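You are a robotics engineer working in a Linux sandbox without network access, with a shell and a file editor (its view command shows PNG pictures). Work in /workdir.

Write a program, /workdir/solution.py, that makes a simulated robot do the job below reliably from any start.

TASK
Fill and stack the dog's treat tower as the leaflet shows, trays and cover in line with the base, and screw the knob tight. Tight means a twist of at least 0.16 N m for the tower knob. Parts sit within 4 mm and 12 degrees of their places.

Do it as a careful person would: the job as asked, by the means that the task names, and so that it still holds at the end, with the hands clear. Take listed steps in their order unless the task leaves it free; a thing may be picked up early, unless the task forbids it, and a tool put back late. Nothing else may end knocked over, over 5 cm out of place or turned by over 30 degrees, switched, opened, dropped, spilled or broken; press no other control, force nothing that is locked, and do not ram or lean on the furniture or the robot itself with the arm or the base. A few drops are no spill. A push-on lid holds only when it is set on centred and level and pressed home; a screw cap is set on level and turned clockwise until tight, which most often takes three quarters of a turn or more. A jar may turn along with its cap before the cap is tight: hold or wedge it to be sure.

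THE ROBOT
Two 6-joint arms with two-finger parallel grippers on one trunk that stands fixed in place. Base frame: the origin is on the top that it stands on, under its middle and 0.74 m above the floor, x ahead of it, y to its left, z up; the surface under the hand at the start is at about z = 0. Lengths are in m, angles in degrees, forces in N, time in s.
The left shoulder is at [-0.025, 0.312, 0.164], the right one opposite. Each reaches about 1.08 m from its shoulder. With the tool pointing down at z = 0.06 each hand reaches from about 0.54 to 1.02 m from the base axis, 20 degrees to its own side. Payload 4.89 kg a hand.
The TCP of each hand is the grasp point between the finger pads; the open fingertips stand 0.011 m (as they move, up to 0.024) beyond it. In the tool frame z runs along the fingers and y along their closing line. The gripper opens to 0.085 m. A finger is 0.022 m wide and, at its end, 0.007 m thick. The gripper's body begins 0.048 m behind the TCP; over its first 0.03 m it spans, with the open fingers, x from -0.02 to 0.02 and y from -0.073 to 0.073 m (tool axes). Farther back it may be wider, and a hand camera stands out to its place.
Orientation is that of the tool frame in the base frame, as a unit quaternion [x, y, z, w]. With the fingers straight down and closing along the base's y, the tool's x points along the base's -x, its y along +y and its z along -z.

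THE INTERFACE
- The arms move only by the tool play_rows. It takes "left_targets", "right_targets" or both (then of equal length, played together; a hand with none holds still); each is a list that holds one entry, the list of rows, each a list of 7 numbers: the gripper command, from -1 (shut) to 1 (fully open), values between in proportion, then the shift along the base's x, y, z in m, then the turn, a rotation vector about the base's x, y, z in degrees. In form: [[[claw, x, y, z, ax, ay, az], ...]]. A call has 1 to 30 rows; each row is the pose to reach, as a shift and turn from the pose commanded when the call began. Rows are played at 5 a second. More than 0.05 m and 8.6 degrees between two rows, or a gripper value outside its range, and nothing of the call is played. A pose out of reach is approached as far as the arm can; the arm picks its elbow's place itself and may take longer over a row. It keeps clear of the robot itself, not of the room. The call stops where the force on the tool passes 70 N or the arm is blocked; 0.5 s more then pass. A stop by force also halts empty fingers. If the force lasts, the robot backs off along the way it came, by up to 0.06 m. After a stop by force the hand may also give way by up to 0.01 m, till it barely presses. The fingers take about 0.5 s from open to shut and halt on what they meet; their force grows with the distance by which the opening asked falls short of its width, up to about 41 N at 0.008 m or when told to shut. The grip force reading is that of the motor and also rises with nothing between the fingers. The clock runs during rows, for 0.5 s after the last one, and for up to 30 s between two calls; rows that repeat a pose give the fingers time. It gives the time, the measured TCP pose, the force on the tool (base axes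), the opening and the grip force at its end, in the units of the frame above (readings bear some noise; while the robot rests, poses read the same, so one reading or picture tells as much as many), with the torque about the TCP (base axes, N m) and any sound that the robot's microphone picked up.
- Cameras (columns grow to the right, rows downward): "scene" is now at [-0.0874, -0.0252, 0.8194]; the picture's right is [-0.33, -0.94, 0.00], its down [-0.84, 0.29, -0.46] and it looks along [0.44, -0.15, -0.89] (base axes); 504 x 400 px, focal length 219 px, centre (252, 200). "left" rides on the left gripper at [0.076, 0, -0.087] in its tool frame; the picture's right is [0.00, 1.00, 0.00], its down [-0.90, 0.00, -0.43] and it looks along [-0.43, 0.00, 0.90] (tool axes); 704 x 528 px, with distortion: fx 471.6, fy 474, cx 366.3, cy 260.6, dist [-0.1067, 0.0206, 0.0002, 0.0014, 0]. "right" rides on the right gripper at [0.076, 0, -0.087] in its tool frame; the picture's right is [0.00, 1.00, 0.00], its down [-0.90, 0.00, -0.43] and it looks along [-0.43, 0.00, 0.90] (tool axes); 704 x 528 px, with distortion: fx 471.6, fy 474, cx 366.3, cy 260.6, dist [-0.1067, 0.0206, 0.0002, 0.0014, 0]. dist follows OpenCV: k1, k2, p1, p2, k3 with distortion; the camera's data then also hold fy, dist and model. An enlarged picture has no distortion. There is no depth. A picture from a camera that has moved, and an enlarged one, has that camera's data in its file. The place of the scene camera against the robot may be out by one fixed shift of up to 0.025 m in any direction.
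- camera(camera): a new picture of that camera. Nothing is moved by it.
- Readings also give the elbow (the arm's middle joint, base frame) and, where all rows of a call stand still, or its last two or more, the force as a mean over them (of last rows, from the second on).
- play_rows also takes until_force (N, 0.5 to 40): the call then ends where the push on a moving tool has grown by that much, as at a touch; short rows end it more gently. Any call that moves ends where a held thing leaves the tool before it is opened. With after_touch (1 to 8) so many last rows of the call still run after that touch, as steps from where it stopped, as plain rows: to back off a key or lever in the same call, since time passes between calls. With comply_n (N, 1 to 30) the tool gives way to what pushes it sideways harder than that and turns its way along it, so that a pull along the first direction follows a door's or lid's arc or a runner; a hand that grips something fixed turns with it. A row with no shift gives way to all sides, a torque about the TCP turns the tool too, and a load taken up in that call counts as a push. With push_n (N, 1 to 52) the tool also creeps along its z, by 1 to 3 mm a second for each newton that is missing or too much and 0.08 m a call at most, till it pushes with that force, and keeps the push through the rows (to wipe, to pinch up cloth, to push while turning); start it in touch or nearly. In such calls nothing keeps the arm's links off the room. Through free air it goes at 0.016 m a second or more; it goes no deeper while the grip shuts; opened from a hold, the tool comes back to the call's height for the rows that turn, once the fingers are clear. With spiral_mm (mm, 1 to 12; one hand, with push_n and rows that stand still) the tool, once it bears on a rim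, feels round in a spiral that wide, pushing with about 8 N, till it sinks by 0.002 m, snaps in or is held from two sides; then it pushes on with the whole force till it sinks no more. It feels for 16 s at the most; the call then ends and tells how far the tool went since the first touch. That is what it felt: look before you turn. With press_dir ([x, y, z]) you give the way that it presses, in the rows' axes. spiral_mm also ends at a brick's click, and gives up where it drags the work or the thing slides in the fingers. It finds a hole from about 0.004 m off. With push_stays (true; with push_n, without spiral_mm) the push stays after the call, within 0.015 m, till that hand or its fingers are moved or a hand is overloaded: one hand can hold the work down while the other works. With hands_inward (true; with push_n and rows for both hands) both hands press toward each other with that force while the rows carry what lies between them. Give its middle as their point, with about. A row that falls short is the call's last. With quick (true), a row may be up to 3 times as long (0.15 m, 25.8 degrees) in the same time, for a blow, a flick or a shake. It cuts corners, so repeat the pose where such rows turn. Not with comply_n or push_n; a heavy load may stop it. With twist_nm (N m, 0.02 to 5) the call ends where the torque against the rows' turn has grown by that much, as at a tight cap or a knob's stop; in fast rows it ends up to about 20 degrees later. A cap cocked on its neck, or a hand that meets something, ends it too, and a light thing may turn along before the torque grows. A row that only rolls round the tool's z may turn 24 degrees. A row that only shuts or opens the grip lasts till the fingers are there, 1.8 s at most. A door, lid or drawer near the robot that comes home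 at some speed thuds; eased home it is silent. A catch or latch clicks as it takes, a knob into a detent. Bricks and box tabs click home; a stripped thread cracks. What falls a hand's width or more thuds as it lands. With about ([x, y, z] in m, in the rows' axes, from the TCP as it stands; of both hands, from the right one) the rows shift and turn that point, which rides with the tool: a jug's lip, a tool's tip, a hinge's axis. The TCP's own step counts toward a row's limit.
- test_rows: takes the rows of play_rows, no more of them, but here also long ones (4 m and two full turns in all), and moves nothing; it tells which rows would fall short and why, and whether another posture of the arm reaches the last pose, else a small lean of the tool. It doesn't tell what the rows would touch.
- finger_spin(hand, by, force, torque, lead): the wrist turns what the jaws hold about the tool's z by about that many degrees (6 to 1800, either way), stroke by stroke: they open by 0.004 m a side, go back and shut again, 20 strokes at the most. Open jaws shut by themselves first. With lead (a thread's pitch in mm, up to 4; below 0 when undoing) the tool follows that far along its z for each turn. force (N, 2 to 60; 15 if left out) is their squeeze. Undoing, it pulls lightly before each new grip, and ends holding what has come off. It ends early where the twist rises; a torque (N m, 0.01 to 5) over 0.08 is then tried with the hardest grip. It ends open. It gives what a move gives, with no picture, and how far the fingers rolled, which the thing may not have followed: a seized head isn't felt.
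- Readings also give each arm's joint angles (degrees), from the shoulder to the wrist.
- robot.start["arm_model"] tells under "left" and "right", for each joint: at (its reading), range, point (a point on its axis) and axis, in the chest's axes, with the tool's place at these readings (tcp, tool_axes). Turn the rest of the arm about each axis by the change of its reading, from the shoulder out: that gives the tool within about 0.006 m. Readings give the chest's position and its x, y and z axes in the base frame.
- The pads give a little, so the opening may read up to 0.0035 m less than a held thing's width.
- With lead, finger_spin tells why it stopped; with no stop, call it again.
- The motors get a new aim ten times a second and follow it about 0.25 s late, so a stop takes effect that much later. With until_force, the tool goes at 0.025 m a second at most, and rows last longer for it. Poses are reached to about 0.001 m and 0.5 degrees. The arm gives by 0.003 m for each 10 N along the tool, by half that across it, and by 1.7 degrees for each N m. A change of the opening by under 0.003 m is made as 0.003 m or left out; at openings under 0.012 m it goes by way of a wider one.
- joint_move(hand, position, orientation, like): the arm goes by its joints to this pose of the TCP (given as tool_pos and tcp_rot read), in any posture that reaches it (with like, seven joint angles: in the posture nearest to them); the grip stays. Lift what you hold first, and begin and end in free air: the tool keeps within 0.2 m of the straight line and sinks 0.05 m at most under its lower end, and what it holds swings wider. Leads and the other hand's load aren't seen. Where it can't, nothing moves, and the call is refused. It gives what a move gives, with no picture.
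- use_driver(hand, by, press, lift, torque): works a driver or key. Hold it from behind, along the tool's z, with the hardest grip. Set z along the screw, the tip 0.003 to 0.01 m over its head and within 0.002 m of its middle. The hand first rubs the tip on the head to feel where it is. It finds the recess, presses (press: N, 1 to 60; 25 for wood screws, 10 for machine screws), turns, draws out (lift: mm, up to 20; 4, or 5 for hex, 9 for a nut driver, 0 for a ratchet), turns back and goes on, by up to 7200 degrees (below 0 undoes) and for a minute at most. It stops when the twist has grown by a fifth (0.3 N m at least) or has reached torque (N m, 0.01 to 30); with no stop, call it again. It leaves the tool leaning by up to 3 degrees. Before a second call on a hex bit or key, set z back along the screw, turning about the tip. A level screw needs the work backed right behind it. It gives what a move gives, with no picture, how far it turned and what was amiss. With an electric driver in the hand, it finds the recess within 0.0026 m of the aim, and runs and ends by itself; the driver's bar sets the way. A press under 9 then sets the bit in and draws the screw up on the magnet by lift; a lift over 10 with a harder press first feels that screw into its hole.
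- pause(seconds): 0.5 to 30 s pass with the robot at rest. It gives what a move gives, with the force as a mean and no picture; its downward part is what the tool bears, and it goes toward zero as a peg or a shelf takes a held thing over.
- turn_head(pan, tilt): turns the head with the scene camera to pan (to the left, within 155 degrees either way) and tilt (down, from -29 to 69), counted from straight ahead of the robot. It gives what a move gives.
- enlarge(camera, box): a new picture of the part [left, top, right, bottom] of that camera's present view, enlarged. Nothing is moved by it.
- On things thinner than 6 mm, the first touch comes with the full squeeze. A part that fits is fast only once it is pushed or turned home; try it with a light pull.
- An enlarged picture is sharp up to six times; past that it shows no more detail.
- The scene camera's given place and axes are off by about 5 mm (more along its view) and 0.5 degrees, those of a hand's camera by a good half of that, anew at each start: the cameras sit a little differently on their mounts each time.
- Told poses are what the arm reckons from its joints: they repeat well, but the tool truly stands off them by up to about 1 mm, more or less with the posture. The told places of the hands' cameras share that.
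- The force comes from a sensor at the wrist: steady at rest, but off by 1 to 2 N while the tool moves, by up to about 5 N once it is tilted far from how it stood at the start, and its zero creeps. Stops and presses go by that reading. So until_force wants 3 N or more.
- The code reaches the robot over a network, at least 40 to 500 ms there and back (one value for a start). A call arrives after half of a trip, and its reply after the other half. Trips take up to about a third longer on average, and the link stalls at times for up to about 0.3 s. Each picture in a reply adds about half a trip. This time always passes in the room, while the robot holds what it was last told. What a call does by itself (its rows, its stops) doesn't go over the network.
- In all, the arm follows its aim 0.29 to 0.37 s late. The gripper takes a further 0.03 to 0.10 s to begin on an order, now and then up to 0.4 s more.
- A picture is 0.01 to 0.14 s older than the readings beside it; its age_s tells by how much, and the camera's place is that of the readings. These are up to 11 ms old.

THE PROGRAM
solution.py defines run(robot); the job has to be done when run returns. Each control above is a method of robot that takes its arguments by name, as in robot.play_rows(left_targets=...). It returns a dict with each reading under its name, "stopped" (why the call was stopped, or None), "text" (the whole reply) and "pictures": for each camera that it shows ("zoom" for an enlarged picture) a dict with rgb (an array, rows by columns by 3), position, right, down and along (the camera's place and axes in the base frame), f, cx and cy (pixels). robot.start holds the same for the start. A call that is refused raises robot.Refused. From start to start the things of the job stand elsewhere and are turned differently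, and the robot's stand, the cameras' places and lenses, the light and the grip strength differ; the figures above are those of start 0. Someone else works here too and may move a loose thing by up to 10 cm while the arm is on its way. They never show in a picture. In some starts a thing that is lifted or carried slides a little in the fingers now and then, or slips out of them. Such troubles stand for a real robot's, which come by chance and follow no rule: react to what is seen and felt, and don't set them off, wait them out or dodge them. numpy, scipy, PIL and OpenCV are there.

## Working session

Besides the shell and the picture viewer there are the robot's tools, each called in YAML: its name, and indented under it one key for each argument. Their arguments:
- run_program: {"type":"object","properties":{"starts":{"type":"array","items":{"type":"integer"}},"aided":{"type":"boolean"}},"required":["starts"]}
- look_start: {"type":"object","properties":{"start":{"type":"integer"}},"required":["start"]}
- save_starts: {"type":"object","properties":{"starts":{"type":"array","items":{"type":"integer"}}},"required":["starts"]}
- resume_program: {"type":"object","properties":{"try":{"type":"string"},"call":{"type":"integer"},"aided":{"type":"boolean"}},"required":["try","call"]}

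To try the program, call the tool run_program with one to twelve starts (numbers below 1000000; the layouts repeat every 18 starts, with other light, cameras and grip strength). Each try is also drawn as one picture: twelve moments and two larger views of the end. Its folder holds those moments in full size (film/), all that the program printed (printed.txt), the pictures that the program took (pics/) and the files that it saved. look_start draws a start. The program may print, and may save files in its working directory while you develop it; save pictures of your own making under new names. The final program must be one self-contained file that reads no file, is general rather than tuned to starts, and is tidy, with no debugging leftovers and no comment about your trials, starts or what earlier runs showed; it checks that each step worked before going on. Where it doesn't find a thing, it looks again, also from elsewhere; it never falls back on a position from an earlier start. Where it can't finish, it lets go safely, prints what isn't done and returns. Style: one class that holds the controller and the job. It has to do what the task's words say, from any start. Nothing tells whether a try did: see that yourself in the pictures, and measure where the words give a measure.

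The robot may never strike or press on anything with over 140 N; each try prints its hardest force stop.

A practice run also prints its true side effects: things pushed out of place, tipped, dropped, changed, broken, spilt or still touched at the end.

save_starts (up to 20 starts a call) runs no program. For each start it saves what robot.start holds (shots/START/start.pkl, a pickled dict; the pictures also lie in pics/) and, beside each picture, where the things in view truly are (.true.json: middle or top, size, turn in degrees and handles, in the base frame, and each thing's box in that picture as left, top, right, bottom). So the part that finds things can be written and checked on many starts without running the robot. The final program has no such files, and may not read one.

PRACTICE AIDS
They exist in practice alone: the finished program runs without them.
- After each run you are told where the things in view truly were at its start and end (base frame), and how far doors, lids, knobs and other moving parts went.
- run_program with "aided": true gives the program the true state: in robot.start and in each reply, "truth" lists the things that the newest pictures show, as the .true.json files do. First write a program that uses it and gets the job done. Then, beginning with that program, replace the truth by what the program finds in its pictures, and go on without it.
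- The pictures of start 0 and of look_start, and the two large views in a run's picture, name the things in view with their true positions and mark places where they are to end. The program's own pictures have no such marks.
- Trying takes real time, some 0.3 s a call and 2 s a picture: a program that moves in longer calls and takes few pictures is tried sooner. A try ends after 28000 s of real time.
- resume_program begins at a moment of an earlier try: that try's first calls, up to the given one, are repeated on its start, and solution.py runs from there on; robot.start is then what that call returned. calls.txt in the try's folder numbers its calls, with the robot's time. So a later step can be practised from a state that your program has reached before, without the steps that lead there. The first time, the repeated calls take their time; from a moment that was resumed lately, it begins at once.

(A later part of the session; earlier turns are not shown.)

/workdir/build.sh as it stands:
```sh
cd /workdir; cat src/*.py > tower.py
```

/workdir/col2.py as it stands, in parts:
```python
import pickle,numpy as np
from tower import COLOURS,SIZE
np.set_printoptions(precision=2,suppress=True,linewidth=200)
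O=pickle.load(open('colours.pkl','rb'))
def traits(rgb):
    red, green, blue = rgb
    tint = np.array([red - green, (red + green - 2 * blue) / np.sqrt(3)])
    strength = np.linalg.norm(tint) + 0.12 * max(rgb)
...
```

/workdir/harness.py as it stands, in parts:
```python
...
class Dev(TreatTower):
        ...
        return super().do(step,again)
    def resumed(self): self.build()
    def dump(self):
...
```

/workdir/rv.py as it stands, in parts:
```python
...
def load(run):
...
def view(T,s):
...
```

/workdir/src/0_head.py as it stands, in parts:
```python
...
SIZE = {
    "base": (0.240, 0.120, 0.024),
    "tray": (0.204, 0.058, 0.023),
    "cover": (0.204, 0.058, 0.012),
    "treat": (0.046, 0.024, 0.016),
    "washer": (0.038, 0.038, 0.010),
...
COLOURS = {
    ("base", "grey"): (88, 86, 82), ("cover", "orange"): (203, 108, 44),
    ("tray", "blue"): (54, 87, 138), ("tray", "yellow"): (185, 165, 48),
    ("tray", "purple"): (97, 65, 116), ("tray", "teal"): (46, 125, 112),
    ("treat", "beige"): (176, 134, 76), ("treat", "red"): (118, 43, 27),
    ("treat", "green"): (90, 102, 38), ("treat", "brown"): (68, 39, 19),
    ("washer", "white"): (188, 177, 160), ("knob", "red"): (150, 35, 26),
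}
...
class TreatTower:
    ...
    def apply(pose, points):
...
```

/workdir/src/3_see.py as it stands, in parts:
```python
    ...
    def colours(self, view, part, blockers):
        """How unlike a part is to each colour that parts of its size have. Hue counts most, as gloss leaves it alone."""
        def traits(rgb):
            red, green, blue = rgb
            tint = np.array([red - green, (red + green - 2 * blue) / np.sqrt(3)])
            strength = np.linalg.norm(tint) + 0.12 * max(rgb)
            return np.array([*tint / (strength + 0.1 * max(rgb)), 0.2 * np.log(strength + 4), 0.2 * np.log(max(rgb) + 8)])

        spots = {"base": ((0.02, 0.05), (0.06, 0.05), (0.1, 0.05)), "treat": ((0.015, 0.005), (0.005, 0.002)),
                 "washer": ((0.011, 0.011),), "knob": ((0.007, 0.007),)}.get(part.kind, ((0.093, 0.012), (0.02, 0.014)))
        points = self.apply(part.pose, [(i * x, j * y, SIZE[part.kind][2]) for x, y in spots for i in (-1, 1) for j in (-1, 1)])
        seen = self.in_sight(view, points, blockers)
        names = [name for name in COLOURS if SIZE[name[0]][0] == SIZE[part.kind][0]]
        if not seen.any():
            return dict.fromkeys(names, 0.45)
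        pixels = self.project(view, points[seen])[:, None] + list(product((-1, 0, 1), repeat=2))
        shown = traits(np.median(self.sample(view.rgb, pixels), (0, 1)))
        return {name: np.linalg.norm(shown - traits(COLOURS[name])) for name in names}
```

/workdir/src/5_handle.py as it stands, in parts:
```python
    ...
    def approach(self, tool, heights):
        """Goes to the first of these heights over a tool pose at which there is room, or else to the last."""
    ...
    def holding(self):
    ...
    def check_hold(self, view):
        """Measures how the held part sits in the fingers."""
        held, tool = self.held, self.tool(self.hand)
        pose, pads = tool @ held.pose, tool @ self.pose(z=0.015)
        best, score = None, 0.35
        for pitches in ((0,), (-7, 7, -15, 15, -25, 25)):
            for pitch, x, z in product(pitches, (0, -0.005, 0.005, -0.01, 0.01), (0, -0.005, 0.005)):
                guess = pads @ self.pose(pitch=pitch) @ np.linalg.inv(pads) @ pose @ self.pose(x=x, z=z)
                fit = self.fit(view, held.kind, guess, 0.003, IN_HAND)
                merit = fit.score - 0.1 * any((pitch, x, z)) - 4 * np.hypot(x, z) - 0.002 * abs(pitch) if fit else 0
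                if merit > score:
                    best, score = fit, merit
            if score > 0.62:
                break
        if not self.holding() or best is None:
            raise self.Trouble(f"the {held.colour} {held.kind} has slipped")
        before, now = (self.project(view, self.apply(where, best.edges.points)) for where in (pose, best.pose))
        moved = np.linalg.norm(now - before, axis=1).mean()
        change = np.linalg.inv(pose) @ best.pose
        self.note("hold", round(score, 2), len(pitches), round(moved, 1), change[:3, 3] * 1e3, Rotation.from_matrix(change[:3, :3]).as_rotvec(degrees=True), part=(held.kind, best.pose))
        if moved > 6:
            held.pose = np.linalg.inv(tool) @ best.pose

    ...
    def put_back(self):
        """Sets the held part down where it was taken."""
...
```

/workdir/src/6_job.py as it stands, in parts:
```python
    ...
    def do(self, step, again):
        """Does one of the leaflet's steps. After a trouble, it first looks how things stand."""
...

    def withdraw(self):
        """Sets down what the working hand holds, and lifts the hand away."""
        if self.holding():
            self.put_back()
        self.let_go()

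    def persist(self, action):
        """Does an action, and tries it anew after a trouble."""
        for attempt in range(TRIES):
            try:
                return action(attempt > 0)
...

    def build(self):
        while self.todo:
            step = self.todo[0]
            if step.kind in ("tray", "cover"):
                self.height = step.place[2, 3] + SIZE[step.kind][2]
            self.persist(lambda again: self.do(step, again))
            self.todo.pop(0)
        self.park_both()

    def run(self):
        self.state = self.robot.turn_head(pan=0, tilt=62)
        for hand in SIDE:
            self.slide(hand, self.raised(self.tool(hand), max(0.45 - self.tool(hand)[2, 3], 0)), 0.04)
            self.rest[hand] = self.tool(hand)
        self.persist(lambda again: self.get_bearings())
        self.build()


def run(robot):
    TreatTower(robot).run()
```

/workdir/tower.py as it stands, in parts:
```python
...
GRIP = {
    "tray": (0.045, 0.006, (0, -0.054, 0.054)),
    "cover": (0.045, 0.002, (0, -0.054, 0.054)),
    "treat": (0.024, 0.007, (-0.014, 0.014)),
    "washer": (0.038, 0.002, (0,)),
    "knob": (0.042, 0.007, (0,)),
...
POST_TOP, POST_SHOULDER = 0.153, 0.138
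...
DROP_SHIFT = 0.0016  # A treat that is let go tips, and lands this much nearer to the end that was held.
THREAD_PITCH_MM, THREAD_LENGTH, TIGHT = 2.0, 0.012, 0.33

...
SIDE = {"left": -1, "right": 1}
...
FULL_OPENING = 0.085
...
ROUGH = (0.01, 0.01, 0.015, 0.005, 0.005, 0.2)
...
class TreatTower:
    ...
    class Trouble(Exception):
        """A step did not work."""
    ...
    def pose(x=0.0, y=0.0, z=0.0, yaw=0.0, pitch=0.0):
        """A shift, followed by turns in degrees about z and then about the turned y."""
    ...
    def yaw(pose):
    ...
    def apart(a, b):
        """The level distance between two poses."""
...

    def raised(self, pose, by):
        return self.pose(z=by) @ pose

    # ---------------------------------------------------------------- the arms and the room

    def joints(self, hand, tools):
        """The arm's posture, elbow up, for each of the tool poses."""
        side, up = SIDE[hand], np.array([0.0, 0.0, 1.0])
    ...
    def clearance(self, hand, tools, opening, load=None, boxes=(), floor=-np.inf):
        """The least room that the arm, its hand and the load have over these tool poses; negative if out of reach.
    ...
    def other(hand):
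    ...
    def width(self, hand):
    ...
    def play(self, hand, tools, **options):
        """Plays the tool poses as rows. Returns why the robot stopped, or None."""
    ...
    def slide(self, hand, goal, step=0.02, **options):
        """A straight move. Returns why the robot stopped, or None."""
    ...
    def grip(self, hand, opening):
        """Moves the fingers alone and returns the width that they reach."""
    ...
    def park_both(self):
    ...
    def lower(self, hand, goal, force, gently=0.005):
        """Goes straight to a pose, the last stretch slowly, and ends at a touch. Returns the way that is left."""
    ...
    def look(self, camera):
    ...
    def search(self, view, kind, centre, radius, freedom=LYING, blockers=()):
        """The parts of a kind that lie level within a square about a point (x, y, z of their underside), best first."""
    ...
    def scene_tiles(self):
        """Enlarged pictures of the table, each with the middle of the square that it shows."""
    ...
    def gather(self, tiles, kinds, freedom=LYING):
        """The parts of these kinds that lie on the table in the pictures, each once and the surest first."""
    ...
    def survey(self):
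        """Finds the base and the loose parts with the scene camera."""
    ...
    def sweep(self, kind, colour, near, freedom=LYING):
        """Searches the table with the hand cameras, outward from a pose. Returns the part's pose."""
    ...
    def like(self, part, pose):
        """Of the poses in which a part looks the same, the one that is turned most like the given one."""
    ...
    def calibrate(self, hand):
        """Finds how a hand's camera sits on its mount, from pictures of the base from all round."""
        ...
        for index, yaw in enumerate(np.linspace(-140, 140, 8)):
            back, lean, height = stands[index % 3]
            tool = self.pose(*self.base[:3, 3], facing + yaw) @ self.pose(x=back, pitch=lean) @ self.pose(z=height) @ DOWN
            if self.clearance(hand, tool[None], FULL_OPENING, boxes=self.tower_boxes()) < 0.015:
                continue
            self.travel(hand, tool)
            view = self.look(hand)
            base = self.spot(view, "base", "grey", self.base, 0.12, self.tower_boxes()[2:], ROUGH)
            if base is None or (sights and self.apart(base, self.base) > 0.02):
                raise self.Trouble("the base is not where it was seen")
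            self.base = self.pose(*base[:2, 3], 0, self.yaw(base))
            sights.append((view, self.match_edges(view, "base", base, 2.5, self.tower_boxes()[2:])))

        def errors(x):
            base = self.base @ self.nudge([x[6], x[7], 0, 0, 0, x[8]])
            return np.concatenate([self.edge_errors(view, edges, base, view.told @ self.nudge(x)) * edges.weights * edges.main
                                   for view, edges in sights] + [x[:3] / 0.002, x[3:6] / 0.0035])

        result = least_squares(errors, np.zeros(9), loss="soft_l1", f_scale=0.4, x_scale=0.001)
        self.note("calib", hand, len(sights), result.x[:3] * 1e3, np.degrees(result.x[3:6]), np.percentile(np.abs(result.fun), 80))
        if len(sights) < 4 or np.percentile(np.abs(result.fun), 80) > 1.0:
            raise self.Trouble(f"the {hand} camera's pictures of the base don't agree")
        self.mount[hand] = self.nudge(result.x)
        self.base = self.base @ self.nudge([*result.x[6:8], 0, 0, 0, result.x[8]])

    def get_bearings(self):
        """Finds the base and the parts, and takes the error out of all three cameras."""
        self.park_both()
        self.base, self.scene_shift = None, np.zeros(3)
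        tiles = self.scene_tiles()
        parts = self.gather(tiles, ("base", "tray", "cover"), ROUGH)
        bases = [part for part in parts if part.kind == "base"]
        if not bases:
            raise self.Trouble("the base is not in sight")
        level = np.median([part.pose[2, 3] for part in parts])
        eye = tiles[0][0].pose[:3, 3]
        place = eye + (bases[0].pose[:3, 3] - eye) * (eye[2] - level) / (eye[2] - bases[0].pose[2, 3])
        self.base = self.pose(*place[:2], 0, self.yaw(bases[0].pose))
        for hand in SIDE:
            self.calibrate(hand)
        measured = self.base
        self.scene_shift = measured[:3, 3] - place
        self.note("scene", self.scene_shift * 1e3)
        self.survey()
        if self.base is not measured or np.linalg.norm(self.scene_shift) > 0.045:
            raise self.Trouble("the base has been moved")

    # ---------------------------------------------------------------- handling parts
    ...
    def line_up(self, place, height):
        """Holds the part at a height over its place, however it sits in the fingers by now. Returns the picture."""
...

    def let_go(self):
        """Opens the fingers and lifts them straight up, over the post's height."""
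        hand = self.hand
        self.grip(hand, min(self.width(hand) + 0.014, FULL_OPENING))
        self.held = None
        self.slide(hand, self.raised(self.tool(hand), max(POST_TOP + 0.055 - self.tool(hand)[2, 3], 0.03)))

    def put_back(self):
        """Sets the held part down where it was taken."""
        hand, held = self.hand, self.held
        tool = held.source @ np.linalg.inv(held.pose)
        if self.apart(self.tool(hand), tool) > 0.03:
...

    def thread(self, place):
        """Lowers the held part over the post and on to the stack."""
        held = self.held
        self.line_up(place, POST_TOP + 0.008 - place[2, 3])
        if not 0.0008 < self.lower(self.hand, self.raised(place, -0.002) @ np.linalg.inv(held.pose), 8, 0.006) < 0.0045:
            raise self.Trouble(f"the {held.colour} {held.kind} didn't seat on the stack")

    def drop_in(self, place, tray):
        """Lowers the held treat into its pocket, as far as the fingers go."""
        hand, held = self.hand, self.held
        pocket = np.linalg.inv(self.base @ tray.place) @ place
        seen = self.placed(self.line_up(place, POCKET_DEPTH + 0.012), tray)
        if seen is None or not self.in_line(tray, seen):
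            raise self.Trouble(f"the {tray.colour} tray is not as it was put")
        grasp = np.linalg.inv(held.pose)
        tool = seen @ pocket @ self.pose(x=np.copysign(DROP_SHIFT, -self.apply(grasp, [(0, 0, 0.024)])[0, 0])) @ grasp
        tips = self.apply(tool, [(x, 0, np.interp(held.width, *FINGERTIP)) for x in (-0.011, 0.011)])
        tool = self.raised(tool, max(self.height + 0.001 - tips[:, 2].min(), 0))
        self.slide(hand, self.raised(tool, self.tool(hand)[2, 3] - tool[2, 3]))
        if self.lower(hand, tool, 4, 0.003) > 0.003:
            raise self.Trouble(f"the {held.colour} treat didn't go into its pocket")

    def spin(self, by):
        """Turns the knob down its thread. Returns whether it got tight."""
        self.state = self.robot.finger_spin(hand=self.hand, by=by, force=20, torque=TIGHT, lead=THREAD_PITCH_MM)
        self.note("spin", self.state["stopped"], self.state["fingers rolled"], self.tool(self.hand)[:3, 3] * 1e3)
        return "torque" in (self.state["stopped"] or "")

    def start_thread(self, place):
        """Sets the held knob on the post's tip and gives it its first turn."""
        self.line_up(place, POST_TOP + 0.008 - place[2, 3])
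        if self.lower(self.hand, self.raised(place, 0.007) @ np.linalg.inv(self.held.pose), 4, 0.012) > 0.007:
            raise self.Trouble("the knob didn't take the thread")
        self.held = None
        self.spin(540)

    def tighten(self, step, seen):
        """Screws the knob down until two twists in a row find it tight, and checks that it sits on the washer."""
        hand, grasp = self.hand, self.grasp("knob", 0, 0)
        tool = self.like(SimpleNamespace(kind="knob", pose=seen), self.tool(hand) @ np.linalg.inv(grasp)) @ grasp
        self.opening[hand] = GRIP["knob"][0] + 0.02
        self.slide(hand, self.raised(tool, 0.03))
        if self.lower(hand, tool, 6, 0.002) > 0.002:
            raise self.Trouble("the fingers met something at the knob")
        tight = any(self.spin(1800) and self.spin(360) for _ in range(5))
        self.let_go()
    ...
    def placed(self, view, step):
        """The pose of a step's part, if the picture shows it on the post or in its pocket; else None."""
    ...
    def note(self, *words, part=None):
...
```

```bash
cd /workdir; cat h2.py; awk '$1>=88 && $1<=125' runs/021_start10/log.txt | grep -v loose | cut -c1-160; awk '$1>=322 && $1<=358' runs/021_start12/log.txt | cut -c1-160; python - <<'EOF'
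import pickle
for r,name in (('021_start10','beige'),('021_start12','washer'),('020_start9','washer')):
    D=pickle.load(open(f'/workdir/runs/{r}/dev.pkl','rb')); seen=set()
    for s in D['shots']:
        for t in s['truth'] or []:
            if name in t['name'] and tuple(t['centre']) not in seen: seen.add(tuple(t['centre'])); print(r,s['n'],t['centre'],t['yaw'])
EOF
```

```text
from rv import *
import sys
np.set_printoptions(precision=1,suppress=True)
M={}
for run in sys.argv[1:]:
    T,S=load(run); t0=time.time(); n=0; prev=None
    for s in S:
        if not s['held']: prev=None; continue
        v=view(T,s); T.held=SimpleNamespace(**s['held']); T.tool=lambda h:s['tool']; T.holding=lambda:True
        if prev is not None: T.held.pose=prev
        b=T.held.pose; L=[]; T.note=lambda *w,part=None: L.append(w); n+=1
        try: T.check_hold(v)
        except T.Trouble as e: L.append(e)
        prev=T.held.pose
        if isinstance(L[0],tuple): M.setdefault(T.held.kind,[]).append(L[0][3])
        if T.held.pose is not b or not isinstance(L[0],tuple) or L[0][2]>1: print(run,s['n'],T.held.kind,*L)
    print(n,time.time()-t0)
for k,m in M.items(): print(k,len(m),np.percentile(m,[50,80,95,100]))
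88 178s c52 hold 0.90 1 1.90 [-0.8  0.6  0.2] [ 0.2 -0.   0. ] | err [-0.5  0.9  1. ] -0.0
90 189s c52 lower stopped in row 15  [ 0.2 -0.3  2.4] [-2.2, -1.0, 1.4]
93 193s c52 placed tray [-0.3  0.4  0. ] 0.12 | err [ 0.1  1.1 -0.5] 0.2
93 193s c52 SNAP beige treat
93 193s c53 plan beige treat ('right', -0.014, -8.0, 0.02, 0.016)
95 199s c53 seen [-2.7 -2.5 -0. ] 0.45 | err [-0.3  0.6 -0. ] 0.3
97 202s c53 TROUBLE the beige treat is not where it was seen 48.30 [ 333.7 -603.9   51.2]
120 252s c83 placed tray [0.  0.6 0. ] 0.17 | err [ 0.3  1.3 -0.5] 0.2
122 254s c84 plan beige treat ('right', -0.014, -8.0, 0.02, 0.016)
124 260s c84 seen [ 0.1 -1.6 -0. ] -0.14 | err [-0.   1.3 -0. ] -0.0
324 643s c76 placed cover [ 0.8 -0.   0. ] 0.73 | err [-0.2  1.8  0. ] 0.1
324 643s c76 SNAP white washer
324 643s c78 plan white washer ('left', 0.0, 0.0, 0.02, 0.011)
326 647s c78 seen [-1.3 -3.   0. ] -0.10 | err [-0.9  1.   0. ] -0.3
328 650s c78 TROUBLE the white washer is not where it was seen 61.90 [489.8 145.3  44.8]
349 662s c106   loose washer white 0.98 1.00 True | err [ 0.7 -2.2  0. ] -0.2
349 662s c106   loose knob red 0.83 1.00 True | err [-1.9 -1.6  0. ] 0.4
349 662s c106   loose treat brown 0.61 0.58 False | err [ -0.2 -71.5 -74. ] -88.9
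351 698s c108 plan white washer ('left', 0.0, 0.0, 0.012, 0.011)
353 704s c108 seen [-2.7  2.5  0. ] 0.17 | err [-2.   0.3  0. ] 0.0
355 707s c108 seen [-0.  -0.4  0. ] -0.40 | err [-2.1 -0.1  0. ] -0.4
356 709s c108 lower  [-0.3  0.1 -0.6] [0.1, 0.6, 0.4]
357 709s c108 seen [-0.   0.4  0. ] 0.22 | err [-2.1  0.3  0. ] -0.2
358 711s c108 grip 37.60 44.10
021_start10 8 [0.344, -0.593, 0.008] 49.0
021_start10 8 [0.522, -0.078, 0.008] 178.0
021_start10 97 [0.262, -0.613, 0.008] 58.0
021_start10 131 [0.522, -0.077, 0.053] 177.0
021_start10 133 [0.163, -0.108, 0.186] -166.0
021_start10 136 [0.163, -0.108, 0.067] -166.0
021_start10 141 [0.162, -0.109, 0.036] -167.0
021_start10 150 [0.262, -0.612, 0.053] 58.0
021_start10 153 [0.275, -0.08, 0.186] -167.0
021_start10 156 [0.275, -0.081, 0.066] -167.0
021_start10 161 [0.274, -0.08, 0.036] -167.0
021_start10 405 [0.162, -0.108, 0.036] -167.0
021_start12 7 [0.491, 0.144, 0.005] -6.0
021_start12 328 [0.539, 0.174, 0.005] -5.0
021_start12 360 [0.538, 0.174, 0.05] -5.0
021_start12 362 [0.246, 0.156, 0.183] -42.0
021_start12 365 [0.246, 0.155, 0.167] -42.0
021_start12 369 [0.246, 0.156, 0.133] -42.0
021_start12 396 [0.245, 0.157, 0.133] -48.0
020_start9 8 [0.14, 0.332, 0.005] -2.0
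020_start9 349 [0.138, 0.337, 0.005] 8.0
020_start9 381 [0.138, 0.338, 0.021] 8.0
020_start9 383 [0.347, -0.113, 0.184] -14.0
020_start9 386 [0.297, 0.038, 0.166] -14.0
020_start9 390 [0.296, 0.037, 0.133] -13.0
020_start9 410 [0.296, 0.036, 0.133] -13.0
020_start9 418 [0.295, 0.038, 0.133] -13.0
```

```bash
cd /workdir; cp -r src src_021; python - <<'EOF'
import re
def sub(f,a,b):
    s=open(f).read(); assert s.count(a)==1,(f,a,s.count(a)); open(f,'w').write(s.replace(a,b))
sub('src/0_head.py','''("base", "grey"): (88, 86, 82), ("cover", "orange"): (203, 108, 44),
    ("tray", "blue"): (54, 87, 138), ("tray", "yellow"): (185, 165, 48),
    ("tray", "purple"): (97, 65, 116), ("tray", "teal"): (46, 125, 112),
    ("treat", "beige"): (176, 134, 76), ("treat", "red"): (118, 43, 27),
    ("treat", "green"): (90, 102, 38), ("treat", "brown"): (68, 39, 19),
    ("washer", "white"): (188, 177, 160), ("knob", "red"): (150, 35, 26),''','''("base", "grey"): (85, 84, 81), ("cover", "orange"): (207, 111, 42),
    ("tray", "blue"): (60, 100, 162), ("tray", "yellow"): (212, 184, 52),
    ("tray", "purple"): (107, 69, 135), ("tray", "teal"): (50, 155, 138),
    ("treat", "beige"): (182, 143, 78), ("treat", "red"): (134, 50, 31),
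    ("treat", "green"): (98, 112, 41), ("treat", "brown"): (78, 46, 24),
    ("washer", "white"): (215, 209, 199), ("knob", "red"): (175, 46, 33),''')
sub('src/3_see.py','''        return {name: np.linalg.norm(shown - traits(COLOURS[name])) for name in names}''',
'''        trust = 0.6 if part.kind in ("base", "washer") else 1  # Grey and white take on the light's colour.
        return {name: trust * np.linalg.norm(shown - traits(COLOURS[name])) for name in names}''')
EOF
sh build.sh; python col2.py | cut -c1-150
```

```text
('base', 'grey') scene 16 med [93.75 92.75 85.25] own p50/p95/max [0.16 0.49 0.52] wrong 0 worst rgb [ 95. 103. 107.]
('base', 'grey') hand 510 med [83.5  80.75 75.  ] own p50/p95/max [0.18 0.43 0.49] wrong 0 worst rgb [30.5 26.  19. ]
('cover', 'orange') scene 19 med [207. 113.  44.] own p50/p95/max [0.05 0.09 0.09] wrong 0 worst rgb [176. 109.  41.]
('cover', 'orange') hand 53 med [209.  109.5  39. ] own p50/p95/max [0.05 0.11 0.12] wrong 0 worst rgb [155.5  64.   23. ]
('tray', 'blue') scene 13 med [ 53.  92. 152.] own p50/p95/max [0.05 0.07 0.07] wrong 0 worst rgb [ 67. 121. 204.]
('tray', 'blue') hand 39 med [ 69.5 111.5 173.5] own p50/p95/max [0.05 0.41 0.44] wrong 0 worst rgb [176.  183.5 199. ]
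('tray', 'yellow') scene 15 med [218.  187.5  48. ] own p50/p95/max [0.04 0.1  0.12] wrong 0 worst rgb [180. 133.  28.]
('tray', 'yellow') hand 73 med [214.  184.5  55. ] own p50/p95/max [0.06 0.25 0.37] wrong 1 worst rgb [255.  251.  210.5]
('tray', 'purple') scene 15 med [104.   66.  128.5] own p50/p95/max [0.08 0.19 0.19] wrong 0 worst rgb [118.  69. 128.]
('tray', 'purple') hand 65 med [111.   71.  142.5] own p50/p95/max [0.07 0.26 0.34] wrong 0 worst rgb [196. 182. 209.]
('tray', 'teal') scene 13 med [ 50.  158.5 143.5] own p50/p95/max [0.05 0.15 0.16] wrong 0 worst rgb [ 42.  108.   88.5]
('tray', 'teal') hand 67 med [ 51. 161. 140.] own p50/p95/max [0.07 0.16 0.18] wrong 0 worst rgb [ 49. 137. 104.]
('treat', 'beige') scene 32 med [181.75 142.25  76.  ] own p50/p95/max [0.05 0.09 0.12] wrong 0 worst rgb [133.   88.5  40. ]
('treat', 'beige') hand 131 med [183. 145.  80.] own p50/p95/max [0.05 0.12 0.14] wrong 0 worst rgb [107.5  76.   35.5]
('treat', 'red') scene 34 med [130.  47.  28.] own p50/p95/max [0.03 0.07 0.08] wrong 0 worst rgb [98. 32. 17.]
('treat', 'red') hand 188 med [143.25  54.    34.  ] own p50/p95/max [0.04 0.11 0.18] wrong 0 worst rgb [63.  16.   6.5]
('treat', 'green') scene 33 med [ 94. 110.  38.] own p50/p95/max [0.06 0.11 0.13] wrong 0 worst rgb [64. 70. 20.]
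('treat', 'green') hand 226 med [105.  118.5  45. ] own p50/p95/max [0.07 0.15 0.27] wrong 0 worst rgb [37.  38.5  7. ]
('treat', 'brown') scene 40 med [76.5  45.75 23.5 ] own p50/p95/max [0.04 0.08 0.13] wrong 0 worst rgb [45.5 21.   7. ]
('treat', 'brown') hand 410 med [82.25 48.   26.5 ] own p50/p95/max [0.06 0.14 0.21] wrong 0 worst rgb [32. 14.  5.]
('washer', 'white') scene 16 med [215.   209.   198.25] own p50/p95/max [0.1 0.3 0.3] wrong 0 worst rgb [171.5 158.5 128.5]
('washer', 'white') hand 242 med [220.75 212.25 200.25] own p50/p95/max [0.1  0.31 0.34] wrong 0 worst rgb [171.  153.5 120.5]
('knob', 'red') scene 17 med [174.   44.5  30.5] own p50/p95/max [0.03 0.05 0.05] wrong 0 worst rgb [142.   33.5  24. ]
('knob', 'red') hand 454 med [180.25  48.    35.75] own p50/p95/max [0.03 0.08 0.29] wrong 0 worst rgb [189. 146. 140.]
```

```bash
cd /workdir; cat > ps.py <<'EOF'
import numpy as np
R=np.random.default_rng(0)
def probe(aim,c):
    p=aim+R.normal(size=2)*0.3; d=np.linalg.norm(c-p)
    give=R.uniform(0,1.2)
    if d-give<0.55: return None
    p=p+(c-p)/d*give+R.normal(size=2)*0.2
    return p,min(1.12*np.linalg.norm(c-p),4.6)+R.normal()*0.35
def pattern(c,r,ex,N=12):
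    aim=np.zeros(2); best=None
    for k in range(N):
        o=probe(aim,c)
        if o is None: return k+1
        give=o[0]-aim
        if best is None or o[1]<best[1]+ex[1]: best=o
        a=np.radians(137)*k
        aim=best[0]+r*np.array([np.cos(a),np.sin(a)])+ex[0]*give
    return 99
for sg in (1.0,1.8):
  for r,ex in ((0,(0,9)),(0,(0.5,9)),(0,(1,9)),(0.5,(0.5,9)),(1,(0,0)),(0.7,(0,0)),(0.7,(0.5,0)),(0.7,(0.5,0.3)),(0.5,(0.5,0.3)),(0.5,(0,0.5))):
    n=np.array([pattern(R.normal(size=2)*sg,r,ex) for _ in range(3000)])
    print(sg,r,ex,'mean %.2f'%n[n<99].mean(),'fail %.3f'%(n==99).mean())
EOF
python ps.py
```

```text
1.0 0 (0, 9) mean 2.18 fail 0.000
1.0 0 (0.5, 9) mean 2.05 fail 0.000
1.0 0 (1, 9) mean 2.10 fail 0.000
1.0 0.5 (0.5, 9) mean 2.13 fail 0.000
1.0 1 (0, 0) mean 2.31 fail 0.000
1.0 0.7 (0, 0) mean 2.22 fail 0.000
1.0 0.7 (0.5, 0) mean 2.14 fail 0.000
1.0 0.7 (0.5, 0.3) mean 2.15 fail 0.000
1.0 0.5 (0.5, 0.3) mean 2.08 fail 0.000
1.0 0.5 (0, 0.5) mean 2.19 fail 0.000
1.8 0 (0, 9) mean 3.79 fail 0.009
1.8 0 (0.5, 9) mean 3.29 fail 0.001
1.8 0 (1, 9) mean 3.10 fail 0.001
1.8 0.5 (0.5, 9) mean 3.31 fail 0.002
1.8 1 (0, 0) mean 3.75 fail 0.007
1.8 0.7 (0, 0) mean 3.70 fail 0.010
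1.8 0.7 (0.5, 0) mean 3.37 fail 0.005
1.8 0.7 (0.5, 0.3) mean 3.34 fail 0.003
1.8 0.5 (0.5, 0.3) mean 3.28 fail 0.002
1.8 0.5 (0, 0.5) mean 3.77 fail 0.004
```

```bash
cd /workdir; python - <<'EOF'
import re
def sub(f,a,b):
    s=open(f).read(); assert s.count(a)==1,(f,a,s.count(a)); open(f,'w').write(s.replace(a,b))
def subdef(f,name,new):
    s=open(f).read(); m=re.search(r'    def %s\(self.*?(?=\n\n    def |\n\n    @static|\n\n\ndef |\n\n    # ---|\n*\Z)'%name,s,re.S); assert m,name
    open(f,'w').write(s[:m.start()]+new.strip('\n')+s[m.end():])
open('ed.py','w').write('''import re
def sub(f,a,b):
    s=open(f).read(); assert s.count(a)==1,(f,a,s.count(a)); open(f,'w').write(s.replace(a,b))
def subdef(f,name,new):
    s=open(f).read(); m=re.search(r'    def %s\\(self.*?(?=\\n\\n    def |\\n\\n    @static|\\n\\n\\ndef |\\n\\n    # ---|\\n*\\Z)'%name,s,re.S); assert m,name
    open(f,'w').write(s[:m.start()]+new.strip('\\n')+s[m.end():])
''')
H='src/5_handle.py'; F='src/4_find.py'; J='src/6_job.py'
subdef(H,'thread','''
    def thread(self, place):
        """Lowers the held part over the post and on to the stack.

        Where the part lands on the post's sloping shoulder, the hand gives way toward the middle and tries further on."""
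        hand, held = self.hand, self.held
        self.line_up(place, POST_TOP + 0.008 - place[2, 3])
        drop = POST_SHOULDER - 0.008 - place[2, 3]
        aim = self.raised(place, drop) @ np.linalg.inv(held.pose)
        for angle in 2.4 * np.arange(10):
            left = self.lower(hand, aim, 6, 0.01)
            if left < 0.002 or left > 0.013:
                break
            given = self.tool(hand)[:2, 3] - aim[:2, 3]
            aim = self.pose(*1.5 * given + 0.0006 * np.array([np.cos(angle), np.sin(angle)])) @ aim
            self.slide(hand, self.raised(aim, left + 0.003))
        seat = self.raised(self.tool(hand), aim[2, 3] - drop - 0.002 - self.tool(hand)[2, 3])
        if left >= 0.002 or not 0.0008 < self.lower(hand, seat, 8, 0.006) < 0.0045:
            raise self.Trouble(f"the {held.colour} {held.kind} didn't seat on the stack")
''')
subdef(H,'let_go','''
    def let_go(self):
        """Opens the fingers and lifts them straight up; at the tower, over the post's height."""
        hand = self.hand
        self.grip(hand, min(self.width(hand) + 0.014, FULL_OPENING))
        self.held = None
        tool = self.tool(hand)
        clear = POST_TOP + 0.07 if self.base is not None and self.apart(tool, self.base) < 0.16 else 0.09
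        if tool[2, 3] < clear:
            self.slide(hand, self.raised(tool, clear - tool[2, 3]))
''')
subdef(H,'spin','''
    def spin(self, by):
        """Runs the knob down its thread, lightly. Returns whether it has met resistance."""
        self.state = self.robot.finger_spin(hand=self.hand, by=by, force=20, torque=0.08, lead=THREAD_PITCH_MM)
        self.note("spin", self.state["stopped"], self.state["fingers rolled"], self.tool(self.hand)[:3, 3] * 1e3)
        return bool(self.state["stopped"])

    def twist(self):
        """Turns the knob on in small steps with the hardest grip. Returns the greatest torque that it took.

        The turn is kept so short that the tower stays in line even if it should turn along."""
        hand, torques = self.hand, []
        slack = self.state[f"{hand}_ft_torque"][2]
        self.grip(hand, 0.0)
        start = self.tool(hand)
        for angle in range(2, 27, 2):
            self.play(hand, [start @ self.pose(yaw=angle)] * 2)
            torques.append(self.state[f"{hand}_ft_torque"][2] - slack)
            if torques[-1] > KNOB_STOP:
                break
        self.note("twist", np.array(torques) * 100)
        return max(torques)
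''')
subdef(H,'tighten','''
    def reach_knob(self, seen):
        """Puts the open fingers round the knob on the post."""
        hand, grasp = self.hand, self.grasp("knob", 0, 0)
        tool = self.like(SimpleNamespace(kind="knob", pose=seen), self.tool(hand) @ np.linalg.inv(grasp)) @ grasp
        self.opening[hand] = GRIP["knob"][0] + 0.02
        self.slide(hand, self.raised(tool, 0.03))
        if self.lower(hand, tool, 6, 0.002) > 0.002:
            raise self.Trouble("the fingers met something at the knob")

    def tighten(self, step, seen):
        """Screws the knob down on to the washer, and then tight."""
        for _ in range(8):
            self.reach_knob(seen)
            met = self.spin(900)
            seated = seen[2, 3] < step.place[2, 3] + 0.004
            torque = self.twist() if met and seated else 0
            self.let_go()
            seen = self.placed(self.look(self.hand), step)
            if seen is None:
                raise self.Trouble("the knob is not on the post")
            if torque > TIGHT:
                return
        raise self.Trouble("the knob is not screwed down tight")
''')
sub('src/0_head.py','THREAD_PITCH_MM, THREAD_LENGTH, TIGHT = 2.0, 0.012, 0.33','''THREAD_PITCH_MM = 2.0
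TIGHT, KNOB_STOP = 0.25, 0.38  # Torques in N m: the least that counts as tight, and where twisting ends.''')
sub(F,'''            if base is None or (sights and self.apart(base, self.base) > 0.02):
                raise self.Trouble("the base is not where it was seen")
            self.base = self.pose(*base[:2, 3], 0, self.yaw(base))
''','''            if base is None:
                continue
            if self.apart(base, self.base) > 0.02:
                raise self.Trouble("the base is not where it was seen")
            self.base = self.level(base)
''')
sub(F,'''        def errors(x):
            base = self.base @''','''        if len(sights) < 4:
            raise self.Trouble(f"the {hand} camera has too few pictures of the base")

        def errors(x):
            base = self.base @''')
sub(F,"if len(sights) < 4 or np.percentile","if np.percentile")
sub(H,"self.base = self.pose(*base[:2, 3], 0, self.yaw(base))","self.base = self.level(base)")
sub('src/0_head.py','''    def raised(self, pose, by):
        return self.pose(z=by) @ pose
''','''    def raised(self, pose, by):
        return self.pose(z=by) @ pose

    def level(self, pose, z=0.0):
        """The pose that lies level at a height, straight under or over the given one."""
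        return self.pose(*pose[:2, 3], z, self.yaw(pose))
''')
subdef(F,'get_bearings','''
    def get_bearings(self):
        """Finds the base and the parts, and takes the error out of all three cameras."""
        self.park_both()
        self.base, self.scene_shift = None, np.zeros(3)
        tiles = self.scene_tiles()
        parts = self.gather(tiles, ("base", "tray", "cover"), ROUGH)
        height = np.median([part.pose[2, 3] for part in parts] or [0])
        eye = tiles[0][0].pose[:3, 3]
        places = [eye + (part.pose[:3, 3] - eye) * (eye[2] - height) / (eye[2] - part.pose[2, 3])
                  for part in parts if part.kind == "base"]
        guess = self.pose(*places[0][:2]) if places else self.pose(*self.table.mean(0))
        self.base = self.level(self.sweep("base", "grey", guess, ROUGH))
        for hand in (self.hand, self.other(self.hand)):
            self.calibrate(hand)
        measured = self.base
        self.scene_shift = measured[:3, 3] - places[0] if places else np.array([0, 0, -height])
        self.note("scene", self.scene_shift * 1e3)
        self.survey()
        if self.base is not measured or np.linalg.norm(self.scene_shift) > 0.045:
            raise self.Trouble("the base has been moved")
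''')
EOF
sh build.sh; grep -n "def tighten" -A22 tower.py | head -40
```

```text
1100:    def tighten(self, step, seen):
1101-        """Screws the knob down on to the washer, and then tight."""
1102-        for _ in range(8):
1103-            self.reach_knob(seen)
1104-            met = self.spin(900)
1105-            seated = seen[2, 3] < step.place[2, 3] + 0.004
1106-            torque = self.twist() if met and seated else 0
1107-            self.let_go()
1108-            seen = self.placed(self.look(self.hand), step)
1109-            if seen is None:
1110-                raise self.Trouble("the knob is not on the post")
1111-            if torque > TIGHT:
1112-                return
1113-        raise self.Trouble("the knob is not screwed down tight")
1114-
1115-    # ---------------------------------------------------------------- the job
1116-
1117-    def steps(self):
1118-        """The leaflet's steps, each with the part's place in the base's frame."""
1119-        steps, z = [], SIZE["base"][2]
1120-
1121-        def add(kind, colour, place, tray=None):
1122-            steps.append(SimpleNamespace(kind=kind, colour=colour, place=place, found=place, tray=tray, failed=[]))
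```

```bash
cd /workdir; python - <<'EOF'
from ed import *
H='src/5_handle.py'
subdef(H,'reach_knob','''
    def reach_knob(self, seen):
        """Puts the open fingers round the knob on the post, where the wrist has room to twist."""
        hand = self.hand
        self.opening[hand] = GRIP["knob"][0] + 0.02

        def ease(tool):
            ends = np.array([tool, tool @ self.pose(yaw=KNOB_TWIST)])
            return min(self.clearance(hand, ends, self.opening[hand]), 0.02) - 1e-5 * abs(self.joints(hand, ends).roll[0])

        tool = max((seen @ self.pose(yaw=yaw) @ self.grasp("knob", 0, 0) for yaw in range(0, 360, 45)), key=ease)
        self.approach(tool, (0.045,))
        if self.lower(hand, tool, 6, 0.002) > 0.002:
            raise self.Trouble("the fingers met something at the knob")
''')
subdef(H,'tighten','''
    def tighten(self, step, seen):
        """Screws the knob down on to the washer, and then tight."""
        met, torque = False, 0.0
        for _ in range(8):
            self.reach_knob(seen)
            if met and seen[2, 3] < step.place[2, 3] + 0.004:
                met, torque = False, self.twist()
            else:
                met = self.spin(900)
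            self.let_go()
            seen = self.placed(self.look(self.hand), step)
            if seen is None:
                raise self.Trouble("the knob is not on the post")
            if torque > TIGHT:
                return
        raise self.Trouble("the knob is not screwed down tight")
''')
sub(H,"for angle in range(2, 27, 2):","for angle in range(2, KNOB_TWIST + 1, 2):")
sub('src/0_head.py','THREAD_PITCH_MM = 2.0','THREAD_PITCH_MM, KNOB_TWIST = 2.0, 26')
EOF
sh build.sh
cat > h3.py <<'EOF'
# replays check_hold on stored pictures and compares the adopted pose with the truth
from rv import *
import sys,os
np.set_printoptions(precision=1,suppress=True,linewidth=200)
E={}
for run in sum([sorted(d[5:] for d in glob.glob(f'runs/{r}*')) for r in sys.argv[1:]],[]):
    T,S=load(run); key=None
    for s in S:
        h=s['held']
        if not h or not s['truth']: continue
        k=(h['kind'],h['colour'],tuple(h['source'][:3,3]))
        if k!=key: key=k; prev=h['pose']; nominal=h['pose']
        ts=[t for t in s['truth'] if h['kind'] in t['name']]
        mid=lambda P: T.apply(s['tool']@P,[(0,0,SIZE[h['kind']][2]/2)])[0]
        if not ts: continue
        t=min(ts,key=lambda t:np.linalg.norm(mid(nominal)-t['centre']))
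        if np.linalg.norm(mid(nominal)-t['centre'])>0.03: continue
        v=view(T,s); T.held=SimpleNamespace(**h); T.tool=lambda h:s['tool']; T.holding=lambda:True
        T.held.pose=prev; L=[]; T.note=lambda *w,part=None: L.append(w)
        try: T.check_hold(v)
        except T.Trouble as e: L.append((e,))
        P=s['tool']@T.held.pose; e=(mid(T.held.pose)-t['centre'])@P[:3,:3]*1e3; tilt=np.degrees(np.arccos(P[2,2]))
        E.setdefault(h['kind'],[]).append([np.hypot(*e[:2]),abs(e[2]),abs(tilt-t['tilt'])])
        if T.held.pose is not prev or len(L[0])==1 or np.abs(e).max()>3 or abs(tilt-t['tilt'])>2.5:
            print(run,s['n'],h['kind'],'ADOPT' if T.held.pose is not prev else '-',*L[0][1:],'| err',e,'tilt %.1f true %d'%(tilt,t['tilt']),L[0][0])
        prev=T.held.pose
for k,m in E.items(): print(k,len(m),'xy,z,tilt p50/95/max',np.percentile(m,[50,95,100],axis=0).T.ravel())
EOF
time python h3.py 017 020 021_start{3,6,8,10,12}
```

```text
017_start7 213 tray ADOPT 0.81 1 6.8 [-2.1 -0.5  0.2] [ 0.  -0.2  0.2] | err [ 0.1 -1.2  0.6] tilt 0.4 true 0 hold
020_start0 85 tray ADOPT 0.84 1 18.6 [4.8 0.6 0.2] [-0.   0.2 -0.5] | err [ 0.5 -0.4  0.3] tilt 0.3 true 0 hold
020_start0 286 tray ADOPT 0.99 1 8.3 [ 1.9 -0.9 -1. ] [ 0.  -0.5  0.3] | err [ 0.3 -0.4  0.4] tilt 0.3 true 0 hold
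020_start9 349 washer ADOPT 0.55 6 18.3 [-2.3 -0.  -3.2] [ 0.1 24.6  0. ] | err [-10.6   0.4  12.6] tilt 24.5 true 0 hold
021_start3 307 tray ADOPT 0.86 1 7.1 [-1.6 -0.6  0.4] [ 0.  -0.2  0.4] | err [-0.4 -0.9  1.2] tilt 0.2 true 0 hold
021_start3 367 cover ADOPT 0.74 1 11.9 [-3.7 -1.   1.6] [ 0.  -1.1 -0.3] | err [-2.7 -1.1  1.6] tilt 1.4 true 1 hold
021_start3 372 cover - 0.72 1 6.0 [1.9 0.3 3. ] [ 0.  -5.   0.2] | err [-2.4 -1.7 -5.6] tilt 1.4 true 7 hold
021_start6 207 treat - 0.76 1 5.1 [ 0.2 -1.3 -1.7] [ 0.   1.7 -1.6] | err [-0.4  1.2  0.9] tilt 0.3 true 3 hold
021_start6 210 treat - 0.73 1 5.1 [ 4.8 -1.  -6.5] [ 0.  -1.  -1.6] | err [0.3 0.9 0.6] tilt 0.4 true 4 hold
021_start6 317 tray ADOPT 0.86 1 6.6 [-0.8 -1.4 -0.7] [ 0.  -0.  -0.1] | err [-0.9 -0.6 -0.2] tilt 0.3 true 0 hold
021_start8 85 tray ADOPT 0.71 6 13.3 [-0.6  0.9 -4. ] [-0.  4.  0.] | err [1.5 0.7 0.4] tilt 3.8 true 4 hold
021_start8 207 tray ADOPT 0.99 1 6.6 [ 1.4  0.7 -3.9] [-0.  -3.6  0.1] | err [ 0.9  1.1 -0.2] tilt 3.2 true 3 hold
021_start8 371 cover ADOPT 0.74 1 6.4 [-0.4  1.1  2.7] [-0.  -1.9 -0.1] | err [-2.6  0.5  1.8] tilt 2.0 true 1 hold
021_start10 296 tray ADOPT 0.88 1 9.4 [ 0.8  1.  -4.6] [0.  4.  0.1] | err [-0.7  0.9  0.3] tilt 3.7 true 4 hold
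021_start12 122 treat ADOPT 0.86 1 6.9 [ 1.2 -0.7  1.3] [0.  0.9 1. ] | err [-0.8 -1.2  0.3] tilt 0.7 true 1 hold
tray 133 xy,z,tilt p50/95/max [0.8 1.9 2.3 0.4 1.3 1.7 0.3 0.7 0.9]
treat 261 xy,z,tilt p50/95/max [0.9 1.9 2.9 0.3 0.9 1.6 nan nan nan]
cover 47 xy,z,tilt p50/95/max [1.2 2.8 2.9 0.4 1.8 5.6 nan nan nan]
washer 32 xy,z,tilt p50/95/max [ 1.1  1.9 10.6  0.4  1.  12.6  0.3  0.9 24.5]
knob 30 xy,z,tilt p50/95/max [0.9 1.8 1.9 0.3 0.9 1.  0.3 0.9 0.9]/workdir/h3.py:22: RuntimeWarning: invalid value encountered in arccos
  P=s['tool']@T.held.pose; e=(mid(T.held.pose)-t['centre'])@P[:3,:3]*1e3; tilt=np.degrees(np.arccos(P[2,2]))

real	1m26.224s
user	1m24.852s
sys	0m0.640s
```

```bash
cd /workdir; python - <<'EOF'
from ed import *
H='src/5_handle.py'; J='src/6_job.py'
sub(H,'''        for pitches in ((0,), (-7, 7, -15, 15, -25, 25)):
            for pitch, x, z in product(pitches, (0, -0.005, 0.005, -0.01, 0.01), (0, -0.005, 0.005)):''',
'''        for pitches, xs in (((0, -5, 5), (0,)), ((0, -7, 7, -15, 15, -25, 25), (0, -0.005, 0.005, -0.01, 0.01))):
            for pitch, x, z in product(pitches, xs, (0, -0.005, 0.005)):''')
sub(H,"- 4 * np.hypot(x, z) -","- 10 * abs(x) - 4 * abs(z) -")
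subdef(J,'withdraw','''
    def withdraw(self):
        """Sets down what the working hand holds, and lifts the hand away."""
        if self.holding():
            try:
                self.put_back()
            except self.Trouble:
                self.lower(self.hand, self.level(self.tool(self.hand) @ self.held.pose) @ np.linalg.inv(self.held.pose), 5)
        self.let_go()
''')
subdef(J,'build','''
    def build(self):
        while self.todo:
            step = self.todo[0]
            if step.kind in ("tray", "cover"):
                self.height = step.place[2, 3] + SIZE[step.kind][2]
            self.persist(lambda again: self.do(step, again))
            self.todo.pop(0)
''')
subdef(J,'run','''
    def run(self):
        self.state = self.robot.turn_head(pan=0, tilt=62)
        for hand in SIDE:
            self.slide(hand, self.raised(self.tool(hand), max(0.45 - self.tool(hand)[2, 3], 0)), 0.04)
            self.rest[hand] = self.tool(hand)
        try:
            self.persist(lambda again: self.get_bearings())
            self.build()
            self.persist(lambda again: self.park_both())
        except (self.Trouble, self.robot.Refused) as trouble:
            print(f"Stopped because {trouble}.")
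        if self.todo:
            print("Not done:", ", ".join(f"{step.colour} {step.kind}" for step in self.todo))
        else:
            print("The tower is filled and stacked, and its knob is tight.")
''')
EOF
sh build.sh; sed -i 's/    def resumed(self): self.build()/    def resumed(self): self.build(); self.park_both()/' harness.py; cp harness.py solution.py; python h3.py 020_start0 021_start{3,6,8,10} 2>/dev/null
```

```text
020_start0 85 tray ADOPT 0.81 7 18.6 [4.8 0.6 0.2] [-0.   0.2 -0.5] | err [ 0.5 -0.4  0.3] tilt 0.3 true 0 hold
020_start0 286 tray ADOPT 0.99 3 8.3 [ 1.9 -0.9 -1. ] [ 0.  -0.5  0.3] | err [ 0.3 -0.4  0.4] tilt 0.3 true 0 hold
021_start3 307 tray ADOPT 0.86 3 7.1 [-1.6 -0.6  0.4] [ 0.  -0.2  0.4] | err [-0.4 -0.9  1.2] tilt 0.2 true 0 hold
021_start3 372 cover ADOPT 0.68 3 12.5 [-1.  -0.3  7.2] [-0.  -7.6  0.1] | err [-0.2 -0.9 -0. ] tilt 7.9 true 7 hold
021_start6 207 treat - 0.76 3 5.1 [ 0.2 -1.3 -1.7] [ 0.   1.7 -1.6] | err [-0.4  1.2  0.9] tilt 0.3 true 3 hold
021_start6 210 treat - 0.63 3 4.6 [ 2.  -1.1 -3.5] [ 0.1  0.5 -1.5] | err [0.3 0.9 0.6] tilt 0.4 true 4 hold
021_start6 317 tray ADOPT 0.86 3 6.6 [-0.8 -1.4 -0.7] [ 0.  -0.  -0.1] | err [-0.9 -0.6 -0.2] tilt 0.3 true 0 hold
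021_start8 85 tray ADOPT 0.79 3 13.0 [-0.6  0.9 -4.1] [-0.1  3.8  0. ] | err [1.5 0.7 0.3] tilt 3.7 true 4 hold
021_start8 207 tray ADOPT 0.99 3 6.6 [ 1.4  0.7 -3.9] [-0.  -3.6  0.1] | err [ 0.9  1.1 -0.2] tilt 3.2 true 3 hold
021_start8 371 cover ADOPT 0.74 3 6.4 [-0.4  1.1  2.7] [-0.  -1.9 -0.1] | err [-2.6  0.5  1.8] tilt 2.0 true 1 hold
021_start10 296 tray ADOPT 0.88 3 9.4 [ 0.8  1.  -4.6] [0.  4.  0.1] | err [-0.7  0.9  0.3] tilt 3.7 true 4 hold
tray 72 xy,z,tilt p50/95/max [1.  1.9 2.3 0.3 1.4 1.7 0.2 0.7 0.8]
treat 132 xy,z,tilt p50/95/max [0.9 1.9 2.4 0.3 0.8 1.6 nan nan nan]
cover 32 xy,z,tilt p50/95/max [1.3 2.7 2.9 0.4 1.8 2.2 nan nan nan]
washer 15 xy,z,tilt p50/95/max [1.1 1.9 1.9 0.4 0.9 1.1 0.3 0.7 0.8]
knob 15 xy,z,tilt p50/95/max [0.9 1.3 1.3 0.2 0.9 1.  0.3 0.9 0.9]
```

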